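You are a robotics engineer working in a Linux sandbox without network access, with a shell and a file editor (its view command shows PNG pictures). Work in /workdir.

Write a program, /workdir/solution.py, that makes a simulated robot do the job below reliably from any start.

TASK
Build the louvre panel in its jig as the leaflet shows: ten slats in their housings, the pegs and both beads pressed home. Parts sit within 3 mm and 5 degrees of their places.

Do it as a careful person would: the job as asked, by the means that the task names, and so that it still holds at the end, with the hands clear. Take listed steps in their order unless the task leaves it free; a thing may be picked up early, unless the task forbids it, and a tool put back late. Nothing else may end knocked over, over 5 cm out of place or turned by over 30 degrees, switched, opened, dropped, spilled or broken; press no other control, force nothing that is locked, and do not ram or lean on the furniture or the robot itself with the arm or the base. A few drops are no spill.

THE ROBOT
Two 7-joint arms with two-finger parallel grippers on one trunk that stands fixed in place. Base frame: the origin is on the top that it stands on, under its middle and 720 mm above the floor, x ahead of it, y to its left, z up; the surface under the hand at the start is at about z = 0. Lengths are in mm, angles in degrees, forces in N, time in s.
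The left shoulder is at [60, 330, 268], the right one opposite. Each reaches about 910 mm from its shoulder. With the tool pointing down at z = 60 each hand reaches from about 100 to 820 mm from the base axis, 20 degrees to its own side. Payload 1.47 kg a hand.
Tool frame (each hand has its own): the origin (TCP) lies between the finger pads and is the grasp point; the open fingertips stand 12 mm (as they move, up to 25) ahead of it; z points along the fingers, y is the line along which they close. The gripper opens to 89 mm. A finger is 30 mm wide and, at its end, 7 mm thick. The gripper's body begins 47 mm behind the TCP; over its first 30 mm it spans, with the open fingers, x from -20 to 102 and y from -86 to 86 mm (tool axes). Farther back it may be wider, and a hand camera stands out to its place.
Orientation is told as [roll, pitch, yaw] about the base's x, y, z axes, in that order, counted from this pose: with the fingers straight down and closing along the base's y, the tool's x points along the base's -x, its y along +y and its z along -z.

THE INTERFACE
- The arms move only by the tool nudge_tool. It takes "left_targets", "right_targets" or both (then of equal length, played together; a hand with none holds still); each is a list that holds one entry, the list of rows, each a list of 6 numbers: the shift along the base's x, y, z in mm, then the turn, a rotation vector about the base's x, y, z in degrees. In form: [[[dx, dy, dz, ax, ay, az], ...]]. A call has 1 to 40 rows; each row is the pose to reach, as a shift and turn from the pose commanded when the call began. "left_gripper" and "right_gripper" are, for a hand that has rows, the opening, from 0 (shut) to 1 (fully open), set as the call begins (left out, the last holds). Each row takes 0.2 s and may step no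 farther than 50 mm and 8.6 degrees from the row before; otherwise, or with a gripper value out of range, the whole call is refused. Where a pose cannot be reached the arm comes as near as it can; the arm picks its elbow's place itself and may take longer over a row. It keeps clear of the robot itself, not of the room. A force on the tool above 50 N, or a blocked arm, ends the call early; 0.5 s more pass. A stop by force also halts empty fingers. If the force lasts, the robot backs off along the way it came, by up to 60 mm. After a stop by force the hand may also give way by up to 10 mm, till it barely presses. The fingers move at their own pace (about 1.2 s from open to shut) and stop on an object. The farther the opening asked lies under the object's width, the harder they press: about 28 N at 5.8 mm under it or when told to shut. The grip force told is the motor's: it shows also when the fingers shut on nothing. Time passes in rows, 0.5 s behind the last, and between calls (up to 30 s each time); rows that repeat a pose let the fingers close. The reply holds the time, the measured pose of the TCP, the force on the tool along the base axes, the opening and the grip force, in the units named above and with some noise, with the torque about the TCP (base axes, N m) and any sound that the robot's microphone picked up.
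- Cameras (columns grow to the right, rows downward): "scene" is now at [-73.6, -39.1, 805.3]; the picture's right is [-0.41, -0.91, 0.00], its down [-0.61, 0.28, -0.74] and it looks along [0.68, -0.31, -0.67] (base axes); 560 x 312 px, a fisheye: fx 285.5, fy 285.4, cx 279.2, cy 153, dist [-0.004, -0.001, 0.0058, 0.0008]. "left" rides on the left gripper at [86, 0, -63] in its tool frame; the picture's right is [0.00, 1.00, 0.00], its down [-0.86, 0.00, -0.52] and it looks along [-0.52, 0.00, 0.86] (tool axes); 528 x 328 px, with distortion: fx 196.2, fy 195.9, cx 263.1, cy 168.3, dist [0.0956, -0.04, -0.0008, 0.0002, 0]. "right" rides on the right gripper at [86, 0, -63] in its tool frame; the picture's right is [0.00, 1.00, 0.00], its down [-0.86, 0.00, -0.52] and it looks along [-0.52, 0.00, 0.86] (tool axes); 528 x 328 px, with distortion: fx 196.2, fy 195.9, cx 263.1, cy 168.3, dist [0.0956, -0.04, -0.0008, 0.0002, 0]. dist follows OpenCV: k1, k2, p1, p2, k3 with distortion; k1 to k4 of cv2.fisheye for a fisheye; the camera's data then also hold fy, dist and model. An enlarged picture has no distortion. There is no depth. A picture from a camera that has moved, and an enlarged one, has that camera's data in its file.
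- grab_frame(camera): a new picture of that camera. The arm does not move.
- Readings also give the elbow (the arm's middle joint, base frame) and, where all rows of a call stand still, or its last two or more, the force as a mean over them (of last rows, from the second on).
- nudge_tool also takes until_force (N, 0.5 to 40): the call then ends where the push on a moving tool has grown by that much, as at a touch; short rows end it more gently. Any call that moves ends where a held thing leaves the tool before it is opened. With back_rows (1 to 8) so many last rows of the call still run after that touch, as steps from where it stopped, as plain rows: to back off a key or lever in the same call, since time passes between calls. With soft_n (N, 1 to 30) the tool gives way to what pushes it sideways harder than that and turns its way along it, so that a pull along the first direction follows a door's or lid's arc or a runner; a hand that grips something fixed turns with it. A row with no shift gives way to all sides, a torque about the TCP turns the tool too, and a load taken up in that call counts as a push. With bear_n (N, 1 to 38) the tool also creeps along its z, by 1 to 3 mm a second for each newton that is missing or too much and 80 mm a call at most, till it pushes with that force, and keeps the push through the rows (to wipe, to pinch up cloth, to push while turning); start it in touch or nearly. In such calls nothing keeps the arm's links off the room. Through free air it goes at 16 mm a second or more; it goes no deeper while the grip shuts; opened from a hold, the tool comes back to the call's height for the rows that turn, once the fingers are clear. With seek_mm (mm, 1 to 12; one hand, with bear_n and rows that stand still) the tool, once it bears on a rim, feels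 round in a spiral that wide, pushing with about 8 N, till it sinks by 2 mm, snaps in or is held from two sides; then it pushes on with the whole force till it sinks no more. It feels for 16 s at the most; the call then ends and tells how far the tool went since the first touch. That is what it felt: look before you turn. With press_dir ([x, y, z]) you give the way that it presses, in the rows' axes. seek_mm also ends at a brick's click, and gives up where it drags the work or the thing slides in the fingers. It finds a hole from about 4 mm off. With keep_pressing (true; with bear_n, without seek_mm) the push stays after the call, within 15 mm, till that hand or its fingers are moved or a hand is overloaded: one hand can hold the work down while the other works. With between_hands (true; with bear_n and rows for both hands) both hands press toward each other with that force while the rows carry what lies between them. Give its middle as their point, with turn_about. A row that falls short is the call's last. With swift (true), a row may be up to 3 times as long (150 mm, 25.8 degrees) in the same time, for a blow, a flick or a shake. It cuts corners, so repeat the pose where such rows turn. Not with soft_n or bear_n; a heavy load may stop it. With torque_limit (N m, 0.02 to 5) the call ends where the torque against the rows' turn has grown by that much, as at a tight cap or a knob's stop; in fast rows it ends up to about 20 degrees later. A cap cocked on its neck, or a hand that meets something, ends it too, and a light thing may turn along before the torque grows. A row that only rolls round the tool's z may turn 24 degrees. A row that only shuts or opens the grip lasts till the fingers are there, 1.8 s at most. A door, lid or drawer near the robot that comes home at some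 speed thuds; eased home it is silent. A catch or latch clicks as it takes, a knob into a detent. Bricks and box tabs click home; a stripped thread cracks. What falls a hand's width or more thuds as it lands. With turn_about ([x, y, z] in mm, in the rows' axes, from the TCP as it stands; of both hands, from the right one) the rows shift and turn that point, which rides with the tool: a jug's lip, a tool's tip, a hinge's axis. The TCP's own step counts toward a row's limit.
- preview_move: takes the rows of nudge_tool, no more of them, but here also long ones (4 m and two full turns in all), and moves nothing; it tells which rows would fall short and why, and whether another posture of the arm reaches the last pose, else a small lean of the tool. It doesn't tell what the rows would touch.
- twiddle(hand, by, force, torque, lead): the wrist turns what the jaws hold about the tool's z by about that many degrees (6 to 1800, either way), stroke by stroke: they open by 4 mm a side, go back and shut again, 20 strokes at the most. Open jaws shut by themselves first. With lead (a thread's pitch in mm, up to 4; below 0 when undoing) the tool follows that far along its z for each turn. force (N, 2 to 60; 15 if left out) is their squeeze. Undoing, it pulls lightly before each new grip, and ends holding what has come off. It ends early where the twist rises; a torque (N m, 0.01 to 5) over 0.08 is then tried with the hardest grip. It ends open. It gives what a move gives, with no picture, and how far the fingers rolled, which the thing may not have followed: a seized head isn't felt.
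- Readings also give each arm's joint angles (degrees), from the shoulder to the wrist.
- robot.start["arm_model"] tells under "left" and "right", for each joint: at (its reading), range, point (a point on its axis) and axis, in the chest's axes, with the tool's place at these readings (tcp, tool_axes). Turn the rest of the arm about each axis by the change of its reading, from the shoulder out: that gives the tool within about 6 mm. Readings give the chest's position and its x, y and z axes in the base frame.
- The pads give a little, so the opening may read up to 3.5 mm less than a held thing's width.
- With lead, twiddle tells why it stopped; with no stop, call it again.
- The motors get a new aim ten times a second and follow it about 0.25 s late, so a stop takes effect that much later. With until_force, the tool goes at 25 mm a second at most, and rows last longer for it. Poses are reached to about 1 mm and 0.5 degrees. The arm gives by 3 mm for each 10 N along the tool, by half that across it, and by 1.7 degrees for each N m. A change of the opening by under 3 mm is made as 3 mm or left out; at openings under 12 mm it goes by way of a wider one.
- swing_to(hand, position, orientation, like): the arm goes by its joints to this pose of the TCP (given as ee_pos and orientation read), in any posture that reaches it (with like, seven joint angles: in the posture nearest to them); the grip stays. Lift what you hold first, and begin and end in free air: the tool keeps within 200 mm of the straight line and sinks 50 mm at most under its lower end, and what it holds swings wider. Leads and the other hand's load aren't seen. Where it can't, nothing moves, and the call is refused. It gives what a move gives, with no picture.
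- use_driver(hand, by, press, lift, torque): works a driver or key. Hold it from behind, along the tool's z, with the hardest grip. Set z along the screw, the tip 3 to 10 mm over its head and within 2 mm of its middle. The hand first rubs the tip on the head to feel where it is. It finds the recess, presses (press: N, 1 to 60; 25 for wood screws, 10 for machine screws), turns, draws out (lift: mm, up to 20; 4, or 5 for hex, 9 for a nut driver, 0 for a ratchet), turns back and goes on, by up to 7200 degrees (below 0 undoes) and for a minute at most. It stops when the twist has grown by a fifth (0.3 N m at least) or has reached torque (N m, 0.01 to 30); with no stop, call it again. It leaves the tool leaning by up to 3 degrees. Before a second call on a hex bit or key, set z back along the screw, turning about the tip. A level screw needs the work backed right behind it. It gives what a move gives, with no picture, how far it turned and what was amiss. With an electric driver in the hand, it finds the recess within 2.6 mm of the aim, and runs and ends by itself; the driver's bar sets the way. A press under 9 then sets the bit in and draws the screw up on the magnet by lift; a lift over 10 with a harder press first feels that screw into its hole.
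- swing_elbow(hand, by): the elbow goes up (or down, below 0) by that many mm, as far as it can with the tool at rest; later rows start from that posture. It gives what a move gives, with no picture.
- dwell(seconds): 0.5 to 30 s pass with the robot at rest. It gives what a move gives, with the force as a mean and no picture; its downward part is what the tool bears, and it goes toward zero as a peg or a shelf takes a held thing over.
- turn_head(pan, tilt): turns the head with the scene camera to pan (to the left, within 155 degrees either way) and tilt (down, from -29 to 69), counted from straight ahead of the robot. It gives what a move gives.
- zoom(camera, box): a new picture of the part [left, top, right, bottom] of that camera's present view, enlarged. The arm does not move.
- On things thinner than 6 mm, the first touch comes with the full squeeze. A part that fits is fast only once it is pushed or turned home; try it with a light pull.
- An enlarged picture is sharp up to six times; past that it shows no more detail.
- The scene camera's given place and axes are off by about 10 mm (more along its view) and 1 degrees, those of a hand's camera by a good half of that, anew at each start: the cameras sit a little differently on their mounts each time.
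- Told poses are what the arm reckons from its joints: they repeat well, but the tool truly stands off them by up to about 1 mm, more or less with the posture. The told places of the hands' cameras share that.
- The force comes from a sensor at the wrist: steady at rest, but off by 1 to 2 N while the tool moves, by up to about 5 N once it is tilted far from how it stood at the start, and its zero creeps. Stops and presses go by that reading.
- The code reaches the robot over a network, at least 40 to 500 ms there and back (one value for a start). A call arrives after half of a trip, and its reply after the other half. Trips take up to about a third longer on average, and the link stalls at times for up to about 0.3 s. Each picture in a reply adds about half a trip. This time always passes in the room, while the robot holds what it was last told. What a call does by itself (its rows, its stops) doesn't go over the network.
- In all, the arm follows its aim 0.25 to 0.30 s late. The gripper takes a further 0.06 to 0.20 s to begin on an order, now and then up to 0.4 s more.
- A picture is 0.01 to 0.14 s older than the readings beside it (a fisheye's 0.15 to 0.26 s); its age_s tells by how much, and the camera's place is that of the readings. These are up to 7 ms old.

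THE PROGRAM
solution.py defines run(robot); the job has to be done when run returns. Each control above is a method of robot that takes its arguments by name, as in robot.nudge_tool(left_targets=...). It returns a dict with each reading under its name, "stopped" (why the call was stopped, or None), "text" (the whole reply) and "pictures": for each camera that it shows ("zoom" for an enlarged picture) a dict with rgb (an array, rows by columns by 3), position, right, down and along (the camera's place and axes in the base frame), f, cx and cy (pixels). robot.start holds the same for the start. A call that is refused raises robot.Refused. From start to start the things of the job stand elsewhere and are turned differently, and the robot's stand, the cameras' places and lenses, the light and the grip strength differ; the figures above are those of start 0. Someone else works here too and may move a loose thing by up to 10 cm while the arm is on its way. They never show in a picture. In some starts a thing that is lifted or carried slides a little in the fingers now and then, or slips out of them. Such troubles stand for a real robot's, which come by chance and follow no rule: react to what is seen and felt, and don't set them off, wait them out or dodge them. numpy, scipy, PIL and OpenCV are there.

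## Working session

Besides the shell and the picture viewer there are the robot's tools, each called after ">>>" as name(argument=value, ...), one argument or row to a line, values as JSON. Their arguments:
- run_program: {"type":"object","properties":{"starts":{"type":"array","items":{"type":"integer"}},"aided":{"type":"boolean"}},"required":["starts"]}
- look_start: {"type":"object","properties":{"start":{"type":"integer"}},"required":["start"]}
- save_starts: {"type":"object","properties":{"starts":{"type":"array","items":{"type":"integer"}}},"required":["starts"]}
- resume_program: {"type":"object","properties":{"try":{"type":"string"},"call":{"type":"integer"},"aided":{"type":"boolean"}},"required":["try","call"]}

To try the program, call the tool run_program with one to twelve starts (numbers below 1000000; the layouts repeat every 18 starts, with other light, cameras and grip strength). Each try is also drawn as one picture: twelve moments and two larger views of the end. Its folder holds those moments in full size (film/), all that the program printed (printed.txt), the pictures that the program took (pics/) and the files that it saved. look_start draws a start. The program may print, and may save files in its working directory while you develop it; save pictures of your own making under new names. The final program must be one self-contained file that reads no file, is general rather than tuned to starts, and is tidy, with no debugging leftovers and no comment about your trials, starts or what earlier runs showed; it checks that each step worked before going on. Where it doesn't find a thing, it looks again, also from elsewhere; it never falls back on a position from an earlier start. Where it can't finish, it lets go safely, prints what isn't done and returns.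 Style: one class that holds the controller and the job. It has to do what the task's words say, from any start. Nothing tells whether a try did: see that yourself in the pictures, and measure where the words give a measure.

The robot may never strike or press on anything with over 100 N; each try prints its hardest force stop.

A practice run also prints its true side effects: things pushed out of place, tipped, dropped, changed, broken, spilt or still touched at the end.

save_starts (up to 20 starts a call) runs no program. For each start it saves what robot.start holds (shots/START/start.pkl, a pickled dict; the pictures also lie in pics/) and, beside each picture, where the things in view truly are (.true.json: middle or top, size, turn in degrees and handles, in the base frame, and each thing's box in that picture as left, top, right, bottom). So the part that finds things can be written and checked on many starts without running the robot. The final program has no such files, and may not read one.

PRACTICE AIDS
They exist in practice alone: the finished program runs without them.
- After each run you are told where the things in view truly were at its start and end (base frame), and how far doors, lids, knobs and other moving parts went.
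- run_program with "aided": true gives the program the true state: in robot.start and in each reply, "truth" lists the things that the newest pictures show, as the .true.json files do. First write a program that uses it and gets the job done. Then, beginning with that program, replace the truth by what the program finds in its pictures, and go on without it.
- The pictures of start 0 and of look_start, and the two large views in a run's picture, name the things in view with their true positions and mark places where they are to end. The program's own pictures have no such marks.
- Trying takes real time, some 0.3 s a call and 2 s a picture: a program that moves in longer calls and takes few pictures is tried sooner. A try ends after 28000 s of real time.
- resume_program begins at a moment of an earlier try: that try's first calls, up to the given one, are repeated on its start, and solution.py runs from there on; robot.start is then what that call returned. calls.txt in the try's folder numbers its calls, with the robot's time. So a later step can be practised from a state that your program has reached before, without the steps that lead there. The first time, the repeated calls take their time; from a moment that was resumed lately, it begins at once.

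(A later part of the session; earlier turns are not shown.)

```bash
cd /workdir && cat build.sh && wc -l src/*.py && cat src/a_geometry.py src/b_class.py
```

```text
#!/bin/bash
# build.sh [extra dev files...]
cd /workdir; cat src/[a-y]_*.py "$@" > solution.py; python3 -c "import solution" && wc -l solution.py; rm -rf __pycache__
  458 src/a_geometry.py
   35 src/b_class.py
  259 src/c_vision.py
  119 src/d_motion.py
   71 src/e_plan.py
  431 src/f_job.py
 1373 total
"""Builds a louvre panel in its jig with two arms and their hand cameras.

Poses are 4 x 4 matrices in the base frame, lengths are mm and angles degrees. A box is the
matrix that maps the cube from -1 to 1 onto it. An edge sample is four vectors: a point, the
stretch of edge around it and the normals of the two faces that meet there. A part's own x runs along
its length, a peg's towards its head; the z of the others points up when they are built in.
"""
from contextlib import suppress
from itertools import product
from types import SimpleNamespace as Record

import cv2
import numpy as np
from numpy.linalg import inv, norm
from scipy.spatial.transform import Rotation

X, Y, Z = np.eye(3)
SIDES = (-1, 1)
DOWN = np.diag([-1.0, 1, -1, 1])
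SHOULDERS = {'right': np.array([60.0, -330, 268]), 'left': np.array([60.0, 330, 268])}
OTHER = {'right': 'left', 'left': 'right'}
FULLY_OPEN = 88.8
HOUSINGS = -127.7 + 28 * np.arange(10)
VIVID = 3 * np.eye(3) - 2 / 3


def unit(v):
    return v / np.maximum(norm(v, axis=-1, keepdims=True), 1e-9)


def frame(place=(0, 0, 0), turn=(0, 0, 0)):
    """The pose with this origin, turned by this rotation vector."""
    pose = np.eye(4)
    pose[:3, :3] = cv2.Rodrigues(np.radians(np.array(turn, float)))[0]
    pose[:3, 3] = place
    return pose


def turn_of(pose):
    return Rotation.from_matrix(pose[:3, :3]).as_rotvec(degrees=True)


def apply(pose, points):
    return np.asarray(points, float) @ pose[:3, :3].T + pose[:3, 3]


def box(x, y, z):
    low, high = np.sort(np.array([x, y, z], float)).T
    return frame((low + high) / 2) @ np.diag([*(high - low) / 2, 1])


def grown(boxes, margin):
    boxes = np.array(boxes)
    boxes[:, :3, :3] *= 1 + margin / norm(boxes[:, :3, :3], axis=1, keepdims=True)
    return boxes


def extent(boxes):
    """The lowest and the highest coordinates that the boxes reach."""
    sizes = abs(boxes[:, :3, :3]).sum(2)
    return np.array([(boxes[:, :3, 3] - sizes).min(0), (boxes[:, :3, 3] + sizes).max(0)])


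def gap(ours, theirs):
    """The least distance between two sets of boxes; below zero they overlap."""
    apart = ours[:, None, :3, 3] - theirs[None, :, :3, 3]
    sizes = [abs(b[:, :3, :3]).sum(2) for b in (ours, theirs)]
    i, j = np.nonzero((abs(apart) - sizes[0][:, None] - sizes[1][None]).max(2) < 20)
    if not len(i):
        return 20.0
    a, b = ours[i, :3, :3].transpose(0, 2, 1), theirs[j, :3, :3].transpose(0, 2, 1)
    axes = unit(np.concatenate([a, b, np.cross(a[:, :, None], b[:, None]).reshape(-1, 9, 3) + 1e-6 * X], 1))
    spans = abs(axes @ np.concatenate([a, b], 1).transpose(0, 2, 1)).sum(2)
    return (abs(axes @ apart[i, j, :, None])[..., 0] - spans).max(1).min()


def first_hit(boxes, starts, ends):
    """The share of each line from a start to an end that lies before the first box."""
    back = inv(boxes)
    a, b = (np.atleast_2d(p) @ back[:, :3, :3].transpose(0, 2, 1) + back[:, None, :3, 3] for p in (starts, ends))
    rate = 1 / (b - a + 1e-12)
    middle, half = -a * rate, abs(rate)
    enter, leave = (middle - half).max(2), (middle + half).min(2)
    return np.where((enter < leave) & (leave > 0), enter, 1).min(0).clip(0, 1)


def gripper(opening):
    """The hand's boxes in its tool frame; the first two are the fingertips."""
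    tip, inner = tip_reach(opening), opening / 2
    fingers = [((-half, half), (side * inner, side * (inner + thick)), (tip - back, tip - front))
               for half, thick, front, back in ((15, 8.5, 0, 18), (15, 14, 18, 36), (15, 22, 36, 56), (12, 42, 56, 105))
               for side in SIDES]
    body = [((-24, 24), (-52, 52), (-100, -47)), ((-38, 38), (-50, 50), (-250, -85)), ((-57, -30), (-18, 18), (-125, -72)),
            ((72, 104), (-22, 22), (-95, -66))]
    return np.array([box(*ranges) for ranges in fingers + body])


def tip_reach(opening):
    """How far the fingertips stand ahead of the tool's origin."""
    return np.interp(opening, (0, 6, 26, 40, 60, 88.8), (24.3, 25.1, 25.1, 24.2, 21.2, 12.1))


def grip(spot, yaw, depth, width, cost):
    """A way to hold a part: the tool's pose in the part's frame, with the fingertips that deep under the spot."""
    pose = spot @ frame(turn=yaw * Z) @ DOWN @ frame((depth - tip_reach(width)) * Z)
    return Record(pose=pose, depth=depth, width=width, cost=cost)


def bar_grips(across, up, depths, stride):
    grips = []
    for face, stage, pitch, yaw, depth in product((0, 90, 180, 270), range(-2, 3), (-20, 0, 20), (0, 180), depths):
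        corners = apply(frame(turn=-face * X), [(0, -across, up[0]), (0, across, up[1])])
        spot = frame(turn=face * X) @ frame((stage * stride, corners[:, 1].mean(), corners[:, 2].max()), pitch * Y)
        grips.append(grip(spot, yaw, depth, np.ptp(corners[:, 1]), stage ** 2 + abs(pitch) / 5 + 3 * (depth < depths[0])))
    return grips


def peg_grips():
    """Grips on the head from its end, and on the shank or the head from the side."""
    grips = []
    for roll in (frame(turn=angle * X) for angle in range(0, 360, 45)):
        grips += [grip(roll @ frame(21 * X, (90 + pitch) * Y), 0, depth, 12.6, cost)
                  for pitch, depth, cost in ((0, 10, 0), (-15, 8, 5), (15, 8, 5), (-25, 6, 10), (25, 6, 10))]
        grips += [grip(roll @ frame(x * X), yaw, depth, width, cost) for yaw in (0, 180)
                  for x, depth, width, cost in ((-13, 7, 8, 0), (-13, 2.5, 8, 2), (22, 7, 12.6, 0), (22, 4, 12.6, 2))]
    return grips


def pinches(form, pose):
    """Grips on the corners of a part that lies awry, good only for taking it to a better place."""
    grips, ahead = [], np.degrees(np.arctan2(pose[1, 0], pose[0, 0]))
    shares, yaws = ([0], range(0, 360, 30)) if form is PEG else (np.arange(-3, 4) * 0.27, (0, 180))
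    for share, yaw, roll, pitch in product(shares, yaws, (-24, -12, 0, 12, 24), (-20, 0, 20)):
        spot = inv(pose) @ frame(apply(pose, share * form.half * X), (ahead + yaw) * Z) @ frame(turn=(roll, pitch, 0))
        points = apply(inv(spot), form.edges[:, 0])
        _, y, z = points[abs(points[:, 0]) < 12].T
        if len(y) and np.ptp(y) < 60:
            spot = spot @ frame((0, y.min() + np.ptp(y) / 2, min(z[y < y.min() + 1].max(), z[y > y.max() - 1].max())))
            grips += [grip(spot, 0, depth, np.ptp(y), 8 * share ** 2 + abs(pitch) / 5 - depth) for depth in (5, 2, 0)]
    return grips


def line(start, end, face, other):
    start, end = np.array(start, float), np.array(end, float)
    count = int(np.ceil(norm(end - start) ** 0.75 / 2.5))
    step = (end - start) / count
    return [[start + step * (i + 0.5), step, face, other] for i in range(count)]


def ring(radius, count=16):
    angles = np.arange(count) * 2 * np.pi / count
    return radius * np.c_[np.cos(angles), np.sin(angles)]


def hole(middle, radius, face):
    return [[np.add(middle, (radius * x, radius * y, 0)), (-y * radius * 0.8, x * radius * 0.8, 0), face, face] for x, y in ring(1, 8)]


def prism(outline, low, high, axes=(X, Y, Z)):
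    """The edges of an anticlockwise outline in the first two axes, drawn out along the third."""
    corners = np.array(outline, float)
    following = np.roll(corners, -1, 0)
    faces = unit((following - corners) @ [-Y, X])
    edges = []
    for a, b, face, before in zip(corners, following, faces, np.roll(faces, 1, 0)):
        edges += line((*a, low), (*b, low), face, -Z) + line((*a, high), (*b, high), face, Z)
        edges += line((*a, low), (*a, high), face, before)
    return list(np.array(edges) @ np.array(axes))


def turned(profile, count=16):
    """The edges of a solid turned about x; the profile lists x and radius from end to end."""
    (x, radius), edges = np.transpose(profile), []
    slopes = unit(np.c_[-np.diff(radius), np.diff(x)])
    for angle in np.arange(count) * 360 / count:
        outs = [frame(turn=(angle + more * 180 / count) * X)[:3, 1] for more in (-1, 0, 1)]
        faces = [slopes @ [X, out] for out in outs]
        points = np.outer(x, X) + np.outer(radius, outs[1])
        for i in range(1, len(x) - 1):
            edges.append([points[i], np.cross(X, outs[1]) * radius[i] * 2 * np.pi / count, faces[1][i - 1], faces[1][i]])
            if i < len(x) - 2:
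                edges += line(points[i], points[i + 1], faces[0][i], faces[2][i])
    return edges


def block(x, y, z):
    x, y, z = np.sort([x, y, z])
    return prism([(x[0], y[0]), (x[1], y[0]), (x[1], y[1]), (x[0], y[1])], *z)


def wooden(red, yellow, level):
    return (red > -0.035) & (yellow > np.maximum(red + 0.02, 0.11)) | (level > 240)


def green(red, yellow, level):
    return (red < -0.06) & (yellow > 0.02)


def brown(red, yellow, level):
    return (red > 0.24) & (yellow > 0.26) & (yellow < 1.6 * red)


def shape(name, blocks, edges=None, colour=wooden, alike=(0 * Z,), leads=None, grips=()):
    """A thing's boxes, edges and colour, the turns that leave it looking the same, its leads and its grips."""
    edges = [edge for ranges in blocks for edge in block(*ranges)] if edges is None else edges
    return Record(name=name, boxes=np.array([box(*ranges) for ranges in blocks]), edges=np.reshape(edges, (-1, 4, 3)),
                  half=np.abs(blocks).max((0, 2)), colour=colour, alike=np.array([frame(turn=turn) for turn in alike]),
                  leads=leads, grips=grips)


def leads(starts, across, up, faces=(0, 90, 180, 270), yaws=(0, 180), rolls=(-32, -16, 0, 16, 32, 45)):
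    """The poses in which an upper long edge of a bar runs along x from the origin."""
    poses = []
    for start, face, yaw, roll, side in product(starts, faces, yaws, rolls, SIDES):
        lying = frame(turn=yaw * Z) @ frame(turn=face * X)
        corners = apply(lying, [(0, -across, up[0]), (0, across, up[1])])
        corner = -start, np.sort(corners[:, 1])[max(side, 0)], corners[:, 2].max()
        poses.append(frame(turn=roll * X) @ frame(np.negative(corner)) @ lying)
    return np.array(poses)


def lapped(name, length, shoulder, width, lap, holes, marks=(), alike=(0 * Z,)):
    """A frame member whose ends are halved; lap is the side, up or down, that is cut away."""
    outline = [(-length, -17), (length, -17), (length, 0), (shoulder, 0), (shoulder, 17), (-shoulder, 17),
               (-shoulder, 0), (-length, 0)]
    edges = prism(outline, -width, width, (X, lap * Z, Y)) + list(marks)
    for side in SIDES:
        edges += hole((side * holes, 0, 0), 4.1, lap * Z) + hole((side * holes, 0, -17 * lap), 4.1, -lap * Z)
    blocks = [((-length, length), (-width, width), (0, -17 * lap)), ((-shoulder, shoulder), (-width, width), (0, 17 * lap))]
    return shape(name, blocks, edges, wooden, alike, leads((length, shoulder), width, (-17, 17), yaws=(0, 180)[len(alike) - 1:]),
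                 bar_grips(width, (-17, 17), (19.5, 12), length / 5))


def stile(name, side):
    """A stile with its housings on this side."""
    marks = [edge for end in SIDES for edge in hole((100 * end, 5.2 * side, 17), 2.6, Z)]
    for middle in HOUSINGS:
        near, far = middle + 9.9, middle + 23.2
        marks += line((near, 9 * side, 17), (far, 9 * side, 17), Z, Z)
        for x, wall in ((near, middle - 4.7), (far, middle + 4.7)):
            marks += line((x, 9 * side, 17), (x, 18 * side, 17), Z, Z)
            marks += line((wall - 7, 18 * side, -7), (wall + 11, 18 * side, 11), side * Y, side * Y)
    form = lapped(name, 190, 149.4, 18, 1, 170, marks)
    x, y, z = form.edges[:, 0].T
    mouth = (y == 18 * side) & (z == 17) & (form.edges[:, 1, 0] != 0) & (x > -120) & ((x + 120) % 28 < 17)
    form.edges = form.edges[~mouth]
    return form


def jig(hinge_stile, seat):
    """The packer and the fences, and the same with the hinge stile in them."""
    blocks = [((-63, 63), (-140, 140), (15, 18))]
    for i, j in product(SIDES, SIDES):
        blocks += [((100.6 * i, 112.6 * i), (150 * j, 190 * j), (15, 26.3)), ((66 * i, 100 * i), (190.6 * j, 202.6 * j), (15, 26.3))]
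    bare = shape('jig', blocks)
    loaded = shape('jig', blocks, leads=np.concatenate([leads([140], 63, (15, 18), [0], rolls=[0]) @ frame(turn=90 * Z),
                                                        leads([63], 140, (15, 18), [0], rolls=[0])]))
    edges = hinge_stile.edges @ seat[:3, :3].T
    edges[:, 0] += seat[:3, 3]
    loaded.edges = np.concatenate([bare.edges, edges])
    loaded.boxes = np.concatenate([bare.boxes, seat @ hinge_stile.boxes])
    return bare, loaded


HINGE_STILE, STILE = stile('hinge stile', -1), stile('closing stile', 1)
RAIL = lapped('rail', 100, 63.3, 20, -1, 82, alike=(0 * Z, 180 * Z))
SLAT = shape('slat', [((-72, 72), (-3, 3), (-16.1, 16.1)), ((-72, 72), (-0.8, 0.8), (-18, 18))],
             prism([(3, -16.1), (3, 16.1), (0.8, 18), (-0.8, 18), (-3, 16.1), (-3, -16.1), (-0.8, -18), (0.8, -18)],
                   -72, 72, (Y, Z, X)),
             green, (0 * Z, 180 * X, 180 * Y, 180 * Z), leads([72], 3, (-17, 17), (0, 90), [0]),
             bar_grips(3, (-18, 18), (9, 5), 20))
BEAD = shape('bead', [((-148, 148), (-13, 13), (-1, 6.8)), ((-148, 148), (-10.4, 10.4), (0, 9))] +
             [((x - 2, x + 2), (-2, 2), (-9, -1)) for x in (-100, 100)],
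             prism([(13, -1), (13, 6.8), (10.4, 9), (-10.4, 9), (-13, 6.8), (-13, -1)], -148, 148, (Y, Z, X)),
             wooden, (0 * Z, 180 * Z), leads([148], 13, (-1, 8), yaws=[0]), bar_grips(13, (-1, 9), (8, 5), 38))
PEG = shape('peg', [((-21, 9), (-2.8, 2.8), (-2.8, 2.8)), ((9, 21), (-4.4, 4.4), (-4.4, 4.4))],
            turned([(-21, 0), (-21, 2.4), (-18.8, 3.8), (9, 3.8), (9, 4.9), (10.5, 6.3), (19.4, 6.3), (21, 5.1), (21, 0)]),
            brown, [turn * X for turn in range(0, 360, 15)], leads((21, 15, 9), 4, (0, 0), [0], rolls=(-30, 0, 30)),
            peg_grips())
HINGE_SEAT = frame((-82, 0, 32), 90 * Z)
JIG, LOADED_JIG = jig(HINGE_STILE, HINGE_SEAT)
HOLDERS = shape('holders', [((127, 153), (-456, -316), (15, 47.5))] +
                [((x - 10, x + 10), (-306, -220), (15, 25)) for x in (-75, 125)] +
                [((x - 7, x + 7), (228, 450), (15, 26.5)) for x in (-110, -10, 60, 160)])
BOARD = shape('board', [((-141, 192), (-460, 458), (0, 15))])
ROOM = shape('table and leaflet', [((-600, 235), (-560, 700), (-30, 0))] +
             [((-400, -158 - 19 * i), (-320, 380), (0, 45 * i + 45)) for i in range(6)], [])
TABLE = box((-260, 280), (-580, 640), (-5, 100))


def seat(name, form, place, turn, hover, shorts, opening, play, way=Z, seek=0, aside=0 * Y, snap=0):
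    """Where a part belongs in the jig's frame, and how it gets there.

    It is lined up at hover mm along way and felt in, by a spiral as wide as seek or else by steps along its length
    while it keeps aside. It counts as entered within play of the end, is let go with the fingers at that opening one
    of the shorts before the end, and is then pressed home with the force snap if it is a push fit.
    """
    return Record(name=name, shape=form, pose=frame(place, turn), hover=hover, shorts=shorts, opening=opening, play=play,
                  way=way, seek=seek, aside=aside, snap=snap)


SEATS = ([seat('hinge stile', HINGE_STILE, (-82, 0, 32), 90 * Z, 40, (0, 4), 52, 4, seek=3),
          seat('closing stile', STILE, (82, 0, 32), 90 * Z, 20, (0, 4), 52, 4, seek=3)] +
         [seat(f'rail {n + 1}', RAIL, (0, 170 * side, 32), 0 * Z, 30, (0, 4), 54, 10, aside=2 * side * Y)
          for n, side in enumerate((1, -1))] +
         [seat(f'peg {n + 1}', PEG, (x, y, 39), -90 * Y, 50, (12,), 26, 20, seek=3, snap=35)
          for n, (y, x) in enumerate(product((170, -170), (82, -82)))] +
         [seat(f'slat {n + 1}', SLAT, (0, y, 32), -45 * X, 48, (15, 20, 26, 30), 11, 34, unit(Y + Z))
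          for n, y in enumerate(HOUSINGS[::-1])] +
         [seat(f'bead {n + 1}', BEAD, (x, 0, 50), 90 * Z, 18, (0, 3), 42, 4, seek=4, snap=36)
          for n, x in enumerate((76.8, -76.8))])
SUPPLY = ([(HINGE_STILE, HINGE_SEAT), (STILE, frame((163, 0, 32), 90 * Z))] +
          [(RAIL, frame((-30, y, 32))) for y in (-353, -425)] + [(BEAD, frame((25, y, 26))) for y in (-236, -290)] +
          [(SLAT, frame((x, 245 + 47 * i, 33))) for x in (-60, 110) for i in range(5)] +
          [(PEG, frame((140, -332 - 36 * i, 39), -90 * Y)) for i in range(4)])


def solid(things):
    return np.concatenate([np.zeros((0, 4, 4))] + [t.pose @ t.shape.boxes for t in things if t.pose is not None])


def inward(edges):
    return edges[:, 0] - 3.3 * unit(edges[:, 2] + edges[:, 3])


def facing(edges, eye):
    """Which edges can be seen from the eye; a round surface shows only its outline."""
    front = ((eye[..., None, None, :] - edges[:, :1]) * edges[:, 2:]).sum(-1) > 0
    bend = (edges[:, 2] * edges[:, 3]).sum(1)
    return np.where((bend > 0.72) & (bend < 0.999), front[..., 0] ^ front[..., 1], front.any(-1))


def levers(axes, points, ways):
    """How far each point goes along its way for a shift along, or a turn about, each of the axes."""
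    ways = ways @ axes[:3, :3]
    return np.c_[ways, np.radians(np.cross(apply(inv(axes), points), ways))]


def sample(image, spots):
    return cv2.remap(image, spots.astype(np.float32), None, cv2.INTER_LINEAR, borderMode=cv2.BORDER_REPLICATE)


def heading(ways, slack=0):
    """Which of eight directions in a picture the ways have, give or take the slack."""
    eighths = np.arctan2(ways[..., 1], ways[..., 0]) * 8 / np.pi
    return np.array([(eighths + more).round().astype(int) % 8 for more in {0, -slack, slack}])


def same(form, pose, other, distance, angle):
    """Whether two poses of a shape lie within that distance and angle of each other."""
    change = inv(other) @ pose
    cosine = change[0, 0] if form is PEG else max((np.trace(change @ turn) - 2) / 2 for turn in form.alike)
    return norm(change[:3, 3]) < distance and cosine > np.cos(np.radians(angle))


def among(form, pose, others, distance, angle):
    return any(same(form, pose, other, distance, angle) for other in others)


def along(lines):
    """Poses at either end of each line, with x along it and y level."""
    lines = np.concatenate([lines, lines[:, ::-1]])
    ways = unit(lines[:, 1] - lines[:, 0])
    level = unit(np.cross(Z, ways))
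    poses = np.tile(np.eye(4), (len(lines), 1, 1))
    poses[:, :3] = np.stack([ways, level, np.cross(ways, level), lines[:, 0]], -1)
    return poses


def upright(way):
    """The turn that takes the base's z to this direction."""
    return unit(np.cross(Z, way)) * np.degrees(np.arccos(np.clip(way[2], -1, 1)))


def jumps(*ranges):
    """All combinations of shifts along x and z and turns about y, each given as its limits and its step."""
    return np.array([frame((x, 0, z), pitch * Y) for x, z, pitch in product(*(np.arange(a, b + 1, step) for a, b, step in ranges))])


LYING = (3, 3, 0.4, 0.3, 0.3, 2)
FLIPS = np.array([frame(turn=180 * axis) for axis in (0 * X, X, Y, Z)])
LENGTHWISE = jumps((-100, 100, 4), (0, 0, 1), (0, 0, 1))
SIDEWAYS = np.array([frame((x, y, 0)) for x, y in product(range(-9, 10, 3), repeat=2)])
IN_FINGERS = np.concatenate([jumps((0, 0, 1), (-4, 8, 4), (-42, 42, 3)), jumps((-24, 24, 4), (0, 0, 1), (0, 0, 1))])
IN_SEAT = jumps((0, 0, 1), (0, 36, 3), (-12, 12, 4))


def pointing(place, yaw=180, lean=0 * Z):
    """The tool's pose with the fingers down, turned by yaw and then leaned by that rotation vector."""
    return frame(place, lean) @ frame(turn=yaw * Z) @ DOWN


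def backed(tools, distance):
    return tools @ frame(-distance * Z)


def leaning(tools):
    return np.degrees(np.arccos(np.clip(-tools[..., 2, 2], -1, 1)))


def bearing(hand, point):
    x, y, _ = point - SHOULDERS[hand]
    return np.degrees(np.arctan2(y, x))


def nearer(point):
    return 'left' if point[1] > 0 else 'right'


def swept(tool, opening, distances=(0, 20, 45)):
    """The hand's boxes on its way to this pose."""
    return np.concatenate([backed(tool, distance) @ gripper(opening) for distance in distances])


def cramp(room):
    """The cost of having only so much room."""
    return max(4 - room, 0) ** 2 / 4 if room > 0.3 else np.inf


def strain(hand, tools):
    """The cost of the arm's posture, elbow up, at these poses of the tool; infinite where it is of no use.

    A low upper arm would lie on the leaflet, a straight wrist is singular and the wrist's roll has its limits.
    """
    z, reach = tools[..., :3, 2], tools[..., :3, 3] - SHOULDERS[hand]
    forearm = unit(reach * (1, 1, 0))
    for _ in range(3):
        out = unit(np.cross(np.cross(z, forearm), z))
        wrist = reach - 247 * z - 76 * out
        span = norm(wrist, axis=-1)
        rise = np.arcsin(wrist[..., 2] / span)
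        at_shoulder, at_wrist = (np.arccos(np.clip((a * a + span ** 2 - b * b) / (2 * a * span), -1, 1))
                                 for a, b in ((297.7, 351.2), (351.2, 297.7)))
        slope = (rise - at_wrist - np.radians(12.7))[..., None]
        forearm = unit(wrist * (1, 1, 0)) * np.cos(slope) + Z * np.sin(slope)
    pitch = 79.8 - np.degrees(rise + at_shoulder)
    bend, roll = (np.degrees(np.arccos((a * b).sum(-1).clip(-1, 1))) for a, b in ((forearm, z), (out, tools[..., :3, 0])))
    cost = (pitch - 41).clip(0) ** 2 / 10 + 6 * (pitch - 48).clip(0) + (30 - bend).clip(0) ** 2 / 20 + (roll / 90) ** 2
    return np.where((pitch < 57) & (bend > 15) & (bend < 150) & (roll < 155) & (span > 200) & (out[..., 2] < 0.8), cost, np.inf)


def between(hand, start, end, step):
    """Poses from the start to the end, a row apart, on the way that keeps the wrist's roll in its range."""
    def split(tool):
        lean = upright(-tool[:3, 2])
        x, y = (frame(turn=-lean) @ tool @ DOWN)[:2, 0]
        ahead = bearing(hand, backed(tool, 150)[:3, 3])
        return np.r_[tool[:3, 3], lean, (np.degrees(np.arctan2(y, x)) - ahead) % 360 + ahead]

    start, end = split(start), split(end)
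    change = end - start
    count = int(max(norm(change[:3]) / step, (norm(change[3:6]) + abs(change[6])) / 8)) + 1
    return [pointing(row[:3], row[6], row[3:6]) for row in np.linspace(start, end, count + 1)[1:]]


PARKS = {'right': pointing((360, -430, 300)), 'left': pointing((350, 480, 300))}
MEETINGS = np.array([frame((x, y, 140), yaw * Z) @ frame(turn=spin * Y)
                     for x, y, yaw, spin in product((0, 50), (-80, 0, 80), (-25, 0, 25), range(0, 360, 45))])


class Louvre:
    """The controller of the two arms and the job that they do."""

    SEEN = 0.33     # the agreement from which a thing counts as seen where it was expected
    FOUND = 0.45    # the same for a thing that was searched for

    def __init__(self, robot):
        self.robot, self.reading = robot, robot.start
        self.aim = {hand: self.tool(hand) for hand in OTHER}
        self.samples = dict.fromkeys(OTHER, 1)
        self.mount = {camera: np.eye(4) for camera in (*OTHER, 'scene')}
        self.cast = {camera: np.zeros(2) for camera in self.mount}
        self.overview = robot.start['pictures']['scene']
        self.jig = Record(shape=JIG, pose=None)
        self.bench = [Record(shape=form, pose=None) for form in (HOLDERS, BOARD, ROOM)]
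        self.parts = []
        self.hold = None
        self.snapped = False

    def known(self, *but):
        """The things whose poses are known, but for these."""
        return [t for t in [self.jig, *self.bench, *self.parts] if t.pose is not None and not any(t is b for b in but)]

    def loose(self, form=None):
        return [part for part in self.parts if part.seat is None and (form is None or part.shape is form)]

    def filled(self, seat):
        return any(part.seat is seat for part in self.parts)

    def lose(self, part):
        """Forgets the part's pose but for where to begin looking."""
        part.last, part.pose, part.seat, part.sought, part.phantoms = part.pose, None, None, False, []
```

```bash
cd /workdir && cat src/c_vision.py
```

```text
    # Seeing

    def see(self, hand, *points):
        """A view from the hand's camera, and an enlarged one of each point that it shows."""
        picture = self.call('grab_frame', camera=hand)['pictures'][hand]
        views = [self.make_view(hand, picture)]
        size = np.array(picture['rgb'].shape[1::-1])
        for spot, inside in (self.project(views[0], point) for point in points):
            if inside:
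                middle = (inv(views[0].lens) @ [*spot, 1])[:2] * picture['f'] + (picture['cx'], picture['cy'])
                corner = np.clip(middle - size / 7, 0, size * 5 / 7)
                enlarged = self.call('zoom', camera=hand, box=np.r_[corner, corner + size * 2 / 7].tolist())
                views.append(self.make_view(hand, enlarged['pictures']['zoom']))
        return views

    def see_from_head(self, point):
        """An enlarged view of the point from the head's camera."""
        wide = self.overview
        way = unit(point - wide['position']) @ np.c_[wide['right'], wide['down'], wide['along']]
        middle = unit(way[:2]) * np.arccos(way[2].clip(-1, 1)) * wide['f'] + (wide['cx'], wide['cy'])
        size = np.array(wide['rgb'].shape[1::-1])
        corner = np.clip(middle - 64, 0, size - 128)
        enlarged = self.call('zoom', camera='scene', box=np.r_[corner, corner + 128].tolist())
        return [self.make_view('scene', enlarged['pictures']['zoom'])]

    def make_view(self, camera, picture):
        """A picture without distortion, with what is needed to project into it."""
        lens = np.array([[picture['f'], 0, picture['cx'] - 0.5],
                         [0, picture.get('fy', picture['f']), picture['cy'] - 0.5], [0, 0, 1]])
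        image = np.asarray(picture['rgb'], np.float32)
        if np.any(picture.get('dist', 0)):
            finer = np.diag([1.4, 1.4, 1]) @ lens - [[0, 0, 0.09 * lens[0, 2]], [0, 0, 0.06 * lens[1, 2]], [0, 0, 0]]
            size = (int(image.shape[1] * 1.31), int(image.shape[0] * 1.34))
            maps = cv2.initUndistortRectifyMap(lens, np.array(picture['dist'], float), None, finer, size, cv2.CV_32FC1)
            image, lens = cv2.remap(image, *maps, cv2.INTER_CUBIC, borderMode=cv2.BORDER_REPLICATE), finer
        told = frame(picture['position'])
        told[:3, :3] = Rotation.from_matrix(np.c_[picture['right'], picture['down'], picture['along']]).as_matrix()
        hands = grown(np.concatenate([self.hand_boxes(hand)[:-1 if hand == camera else None] for hand in OTHER]), 2)
        return Record(camera=camera, image=cv2.GaussianBlur(image, (0, 0), 0.7), lens=lens, told=told, gripper=hands,
                      segments=None)

    def camera(self, view):
        return view.told @ self.mount[view.camera]

    def project(self, view, points):
        """Pixels of the points, and whether each lies in the picture."""
        local = apply(inv(self.camera(view)), points) @ view.lens.T
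        spots = local[..., :2] / np.maximum(local[..., 2:], 1)
        limits = np.array(view.image.shape[1::-1]) - 5
        return spots, (local[..., 2] > 20) & (spots > 4).all(-1) & (spots < limits).all(-1)

    def rays(self, view, spots):
        return np.insert(spots, 2, 1, axis=-1) @ (self.camera(view)[:3, :3] @ inv(view.lens)).T

    def tints(self, view, spots):
        """How much redder than green, how much greener than blue and how bright the picture is at these spots."""
        colours = sample(view.image, spots).clip(0)
        red, yellow = np.moveaxis(-np.diff(np.log(colours + 3)) - self.cast[view.camera], -1, 0)
        return np.array([red, yellow, colours[..., 1]])

    def visible(self, things, view):
        """For each thing, the edge samples that the view should show."""
        eye = self.camera(view)[:3, 3]
        boxes = np.concatenate([view.gripper, grown(solid(self.known(*things) + things), -0.4)])
        shown = []
        for thing in things:
            edges = thing.shape.edges
            points = apply(thing.pose, edges[:, 0])
            keep = facing(edges, apply(inv(thing.pose), eye)) & self.project(view, points)[1]
            keep[keep] = first_hit(boxes, points[keep], eye) == 1
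            shown.append(edges[keep])
        return shown

    def match(self, view, points, ways, reach):
        """For each edge sample: the way across it, how far off the picture's edge is, its quality, a pixel's size."""
        across = unit(np.cross(points - self.camera(view)[:3, 3], ways))
        spots = self.project(view, points)[0]
        slope = self.project(view, points + across)[0] - spots
        pixel = 1 / np.maximum(norm(slope, axis=1, keepdims=True), 1e-3)
        spread = np.maximum(reach, pixel)
        steps = np.linspace(-2.5, 2.5, 21)
        half = np.maximum(spread / 4, pixel)
        rise = 0
        for side in SIDES:
            rise += side * sample(view.image, spots[:, None] + slope[:, None] * (steps * spread + side * half)[..., None])
        contrast = norm(rise @ VIVID, axis=2)
        left, mid, right = contrast[:, :-2], contrast[:, 1:-1], contrast[:, 2:]
        offset = steps[1:-1] + 0.125 * (right - left) / np.maximum(2 * mid - left - right, 1e-3)
        quality = np.where((mid >= left) & (mid > right), mid ** 2 / (mid ** 2 + (12 + 16 * reach) ** 2) * np.exp(-offset ** 2 / 2), 0)
        best = np.arange(len(points)), quality.argmax(1)
        return across, offset[best].clip(-3, 3) * spread[:, 0], quality[best], pixel[:, 0]

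    def align(self, things, views, spread, reaches=(3, 2, 1, 0.5), axes=None, mount=None):
        """Moves the things as one till their edges lie on those in the views; returns how well they agree.

        spread is how far they may be off along and about the axes; with mount, that hand's camera is fitted too.
        """
        axes = frame(things[0].pose[:3, 3]) if axes is None else axes
        stiffness = np.maximum([*spread, *([6] * 3 + [0.7] * 3 if mount else [0] * 6)], 1e-4) ** -2.0
        total = np.zeros(12)
        for reach in reaches:
            shown = [self.visible(things, view) for view in views]
            for _ in range(3):
                rows, misses, weights = [np.zeros((0, 12))], [[]], [[]]
                for view, edges in zip(views, shown):
                    points = np.concatenate([apply(t.pose, e[:, 0]) for t, e in zip(things, edges)])
                    ways = np.concatenate([e[:, 1] @ t.pose[:3, :3].T for t, e in zip(things, edges)])
                    if len(points):
                        across, miss, quality, pixel = self.match(view, points, ways, reach)
                        rows.append(np.c_[levers(axes, points, across), -levers(self.camera(view), points, across)])
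                        misses.append(miss)
                        weights.append(quality / (pixel ** 2 + 0.5 + reach ** 2 / 4))
                rows, misses, weights = map(np.concatenate, (rows, misses, weights))
                step = np.linalg.solve((rows.T * weights) @ rows + np.diag(stiffness),
                                       (rows.T * weights) @ misses - stiffness * total)
                total += step
                change = axes @ frame(step[:3], step[3:6]) @ inv(axes)
                for thing in things:
                    thing.pose = change @ thing.pose
                if mount:
                    self.mount[mount] = self.mount[mount] @ frame(step[6:9], step[9:])
        return self.agreement(things, views)

    def agreement(self, things, views, reach=0.7):
        """From 0 to 1: how well the views show the things' edges and colours where they are thought to be."""
        found, expected = 0, 40
        for view in views:
            for thing, edges in zip(things, self.visible(things, view)):
                if len(edges):
                    spots = self.project(view, apply(thing.pose, inward(edges)))[0]
                    right = thing.shape.colour(*self.tints(view, spots[None]))[0]
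                    quality = self.match(view, apply(thing.pose, edges[:, 0]), edges[:, 1] @ thing.pose[:3, :3].T, reach)[2]
                    lengths = norm(edges[:, 1], axis=1) + 1
                    found += (quality * (0.2 + 0.8 * right)) @ lengths
                    expected += lengths.sum()
        return found / expected

    def clues(self, view, known, colour):
        """What a view shows of things that aren't known yet.

        That is its straight edges as pairs of rays, the nearness to them for eight directions, where it has the
        colour and where the fingers aren't in the way.
        """
        if view.segments is None:
            planes = view.image.mean(2), 128 + 2.5 * (view.image[..., 0] - view.image[..., 1])
            found = [cv2.createLineSegmentDetector().detect(plane.clip(0, 255).astype(np.uint8))[0] for plane in planes]
            view.segments = np.concatenate([np.zeros((0, 1, 4))] + [f for f in found if f is not None]).reshape(-1, 2, 2)
        camera, size = self.camera(view), view.image.shape[:2]
        grid = np.moveaxis(np.indices(size)[::-1], 0, -1)
        coarse = self.rays(view, grid[3::6, 3::6])
        clear = first_hit(view.gripper, camera[:3, 3] + 400 * coarse.reshape(-1, 3), camera[:3, 3]) == 1
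        clear = cv2.resize(clear.reshape(coarse.shape[:2]).astype(np.float32), size[::-1]) > 0.9
        tinted = (colour(*self.tints(view, grid)) & clear).astype(np.float32)
        starts, ways = view.segments[:, :1], np.diff(view.segments, axis=1)
        beside = [starts + ways * [[0.2], [0.5], [0.8]] + 2.5 * side * unit(ways)[..., ::-1] * [1, -1] for side in SIDES]
        segments = view.segments[np.any([sample(tinted, spots).sum(1) > 1.5 for spots in beside], 0)]
        blank = np.ones((8, *size), np.uint8)

        def draw(strokes, slack, value, width):
            for (a, b), layers in zip(strokes.round().astype(int), heading(strokes[:, 1] - strokes[:, 0], slack).T):
                for layer in set(layers):
                    cv2.line(blank[layer], a, b, value, width)

        draw(segments, 0.4, 0, 1)
        for thing, edges in zip(known, self.visible(known, view)):
            draw(self.project(view, apply(thing.pose, edges[:, :1] + edges[:, 1:2] * [[-0.6], [0.6]]))[0], 0.9, 1, 4)
        near = np.exp(-np.array([cv2.distanceTransform(layer, cv2.DIST_L2, 3).clip(0, 20) for layer in blank]) ** 2 / 12)
        return Record(view=view, rays=self.rays(view, segments), near=near, clear=clear,
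                      tinted=cv2.dilate(tinted, np.ones((3, 3))))

    def support(self, clue, points, ways):
        """For edge samples: how near they lie to a clue's edge of their direction, and whether they are in view."""
        spots, inside = self.project(clue.view, points)
        layer = heading(self.project(clue.view, points + unit(ways))[0] - spots)[0]
        column, row = np.moveaxis((spots * inside[..., None] + 0.5).astype(int), -1, 0)
        return clue.near[layer, row, column], inside & clue.clear[row, column]

    def lines(self, form, clue, clues, region):
        """Lines in space that could be long edges of the shape: one view's edges, lifted to where the others see them."""
        eye, rays = self.camera(clue.view)[:3, 3], clue.rays[(clue.rays[..., 2] < -0.2).all(1)]
        levels = np.array(list(product(np.arange(3, 90, 6), repeat=2)))
        ends = eye + rays[:, None] * ((levels - eye[2]) / rays[:, None, :, 2])[..., None]
        ways = ends[:, :, 1] - ends[:, :, 0]
        lengths, rise = norm(ways, axis=2) / form.half.max() / 2, abs(unit(ways)[..., 2])
        able = (lengths > 0.25) & (lengths < 1.15) & (rise < 0.7) & (abs(apply(inv(region), ends)) < 1).all((2, 3))
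        points = ends[able][:, :1] + ways[able][:, None] * np.linspace(0.1, 0.9, 5)[:, None]
        scores = np.where(able, 0.5 - 0.3 * rise, -9)
        for other in clues:
            value, inside = self.support(other, points, ways[able][:, None])
            scores[able] += 9 * (value.mean(1).clip(0, 0.6) - 0.6) if other is clue else ((value - 0.4) * inside).mean(1)
        best = np.arange(len(rays))[:, None], np.argsort(-scores, 1)[:, :3]
        worth = (scores[best].clip(-1, 1) * lengths[best]).ravel()
        return ends[best].reshape(-1, 2, 3)[np.argsort(-worth)[:min(60, (worth > 0).sum())]]

    def rank(self, form, poses, clues, count):
        """The poses in the order of their support, judged by about that many edge samples."""
        run = np.cumsum(norm(form.edges[:, 1], axis=1))
        edges = form.edges[np.unique(np.searchsorted(run, np.linspace(0, run[-1], count)))]
        scores = np.zeros(len(poses))
        for clue, first in product(clues, range(0, len(poses), 4000)):
            turns, places = poses[first:first + 4000, :3, :3], poses[first:first + 4000, None, :3, 3]
            points, ways, inner = (v @ turns.transpose(0, 2, 1) for v in (edges[:, 0], edges[:, 1], inward(edges)))
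            value, inside = self.support(clue, points + places, ways)
            value = value + sample(clue.tinted, self.project(clue.view, inner + places)[0]) - 1.1
            eyes = ((self.camera(clue.view)[:3, 3] - places) @ turns)[:, 0]
            scores[first:first + 4000] += (value * inside * facing(edges, eyes)).sum(1)
        return poses[np.argsort(-scores)]

    def search(self, thing, views, region, hints=(), phantoms=()):
        """Looks for the thing at the hints and in the region, but not at the phantoms; returns the best agreement."""
        form, thing.pose = thing.shape, None
        known = self.known()
        clues = [self.clues(view, known, form.colour) for view in views]
        poses = along(np.concatenate([self.lines(form, clue, clues, region) for clue in clues]))
        poses = (poses[:, None] @ form.leads).reshape(-1, 4, 4)
        poses = self.rank(form, self.rank(form, poses, clues, 24)[:2000], clues, 150)
        world, tried, results = solid(known), [], [(0, None)]
        for pose in [*hints, *poses[:600]]:
            crowd = [other for other in tried if norm(other[:3, 3] - pose[:3, 3]) < form.half.max() / 2]
            if len(tried) == 16 + len(hints) or len(crowd) == 6 or among(form, pose, crowd, 6, 12):
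                continue
            if any(pose is hint for hint in hints) or gap(pose @ form.boxes, world) > -8:
                tried.append(pose)
                thing.pose = pose
                score = self.align([thing], views, [8] * 6, (3, 1.5, 0.7))
                rests = not known or -3 < gap(solid([thing]), world) < 5 or among(form, thing.pose, hints, 7, 8)
                if rests and not among(form, thing.pose, phantoms, 8, 20):
                    results.append((score - 0.08 * (form is BEAD and thing.pose[2, 2] < -0.5), thing.pose))
        score, thing.pose = max(results, key=lambda result: result[0])
        return score

    def refit(self, part, views, spread, starts, axes=None):
        """Aligns the part, also from those of the starts that the views favour; returns the agreement."""
        results = [(self.align([part], views, spread, axes=axes) + 0.05, part.pose)]
        promises = []
        for part.pose in starts:
            promises.append(self.agreement([part], views, 1.5))
        for part.pose in starts[np.argsort(promises)[-3:]]:
            results.append((self.align([part], views, spread, (2, 1, 0.5), axes), part.pose))
        part.pose = max(results, key=lambda result: result[0])[1]
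        return self.agreement([part], views)

    def tell_apart(self, part, views):
        """Settles which way round a frame member lies, as its outline is much the same each way."""
        if part.shape is STILE or part.shape is RAIL:
            results, world = [], solid(self.known(part))
            for part.pose in part.pose @ FLIPS[:4 // len(part.shape.alike)]:
                blocked = gap(solid([part]), world) < -8
                results.append((self.align([part], views, (0.5,) * 6, (1.5, 0.7)) - blocked, part.pose))
            part.pose = max(results, key=lambda result: result[0])[1]

    def balance(self, views):
        """Takes the cameras' colour cast from the bare board beside the packer."""
        points = apply(self.jig.pose, [(x, y, 15) for x in (72, 90) for y in range(-130, 131, 20)])
        tints = []
        for view in views:
            spots, inside = self.project(view, points)
            tints.append(self.tints(view, spots[None])[:2, 0, inside])
        self.cast[views[0].camera] += np.clip(np.median(np.hstack(tints), axis=1) - (0.19, 0.15), -0.1, 0.1)
```

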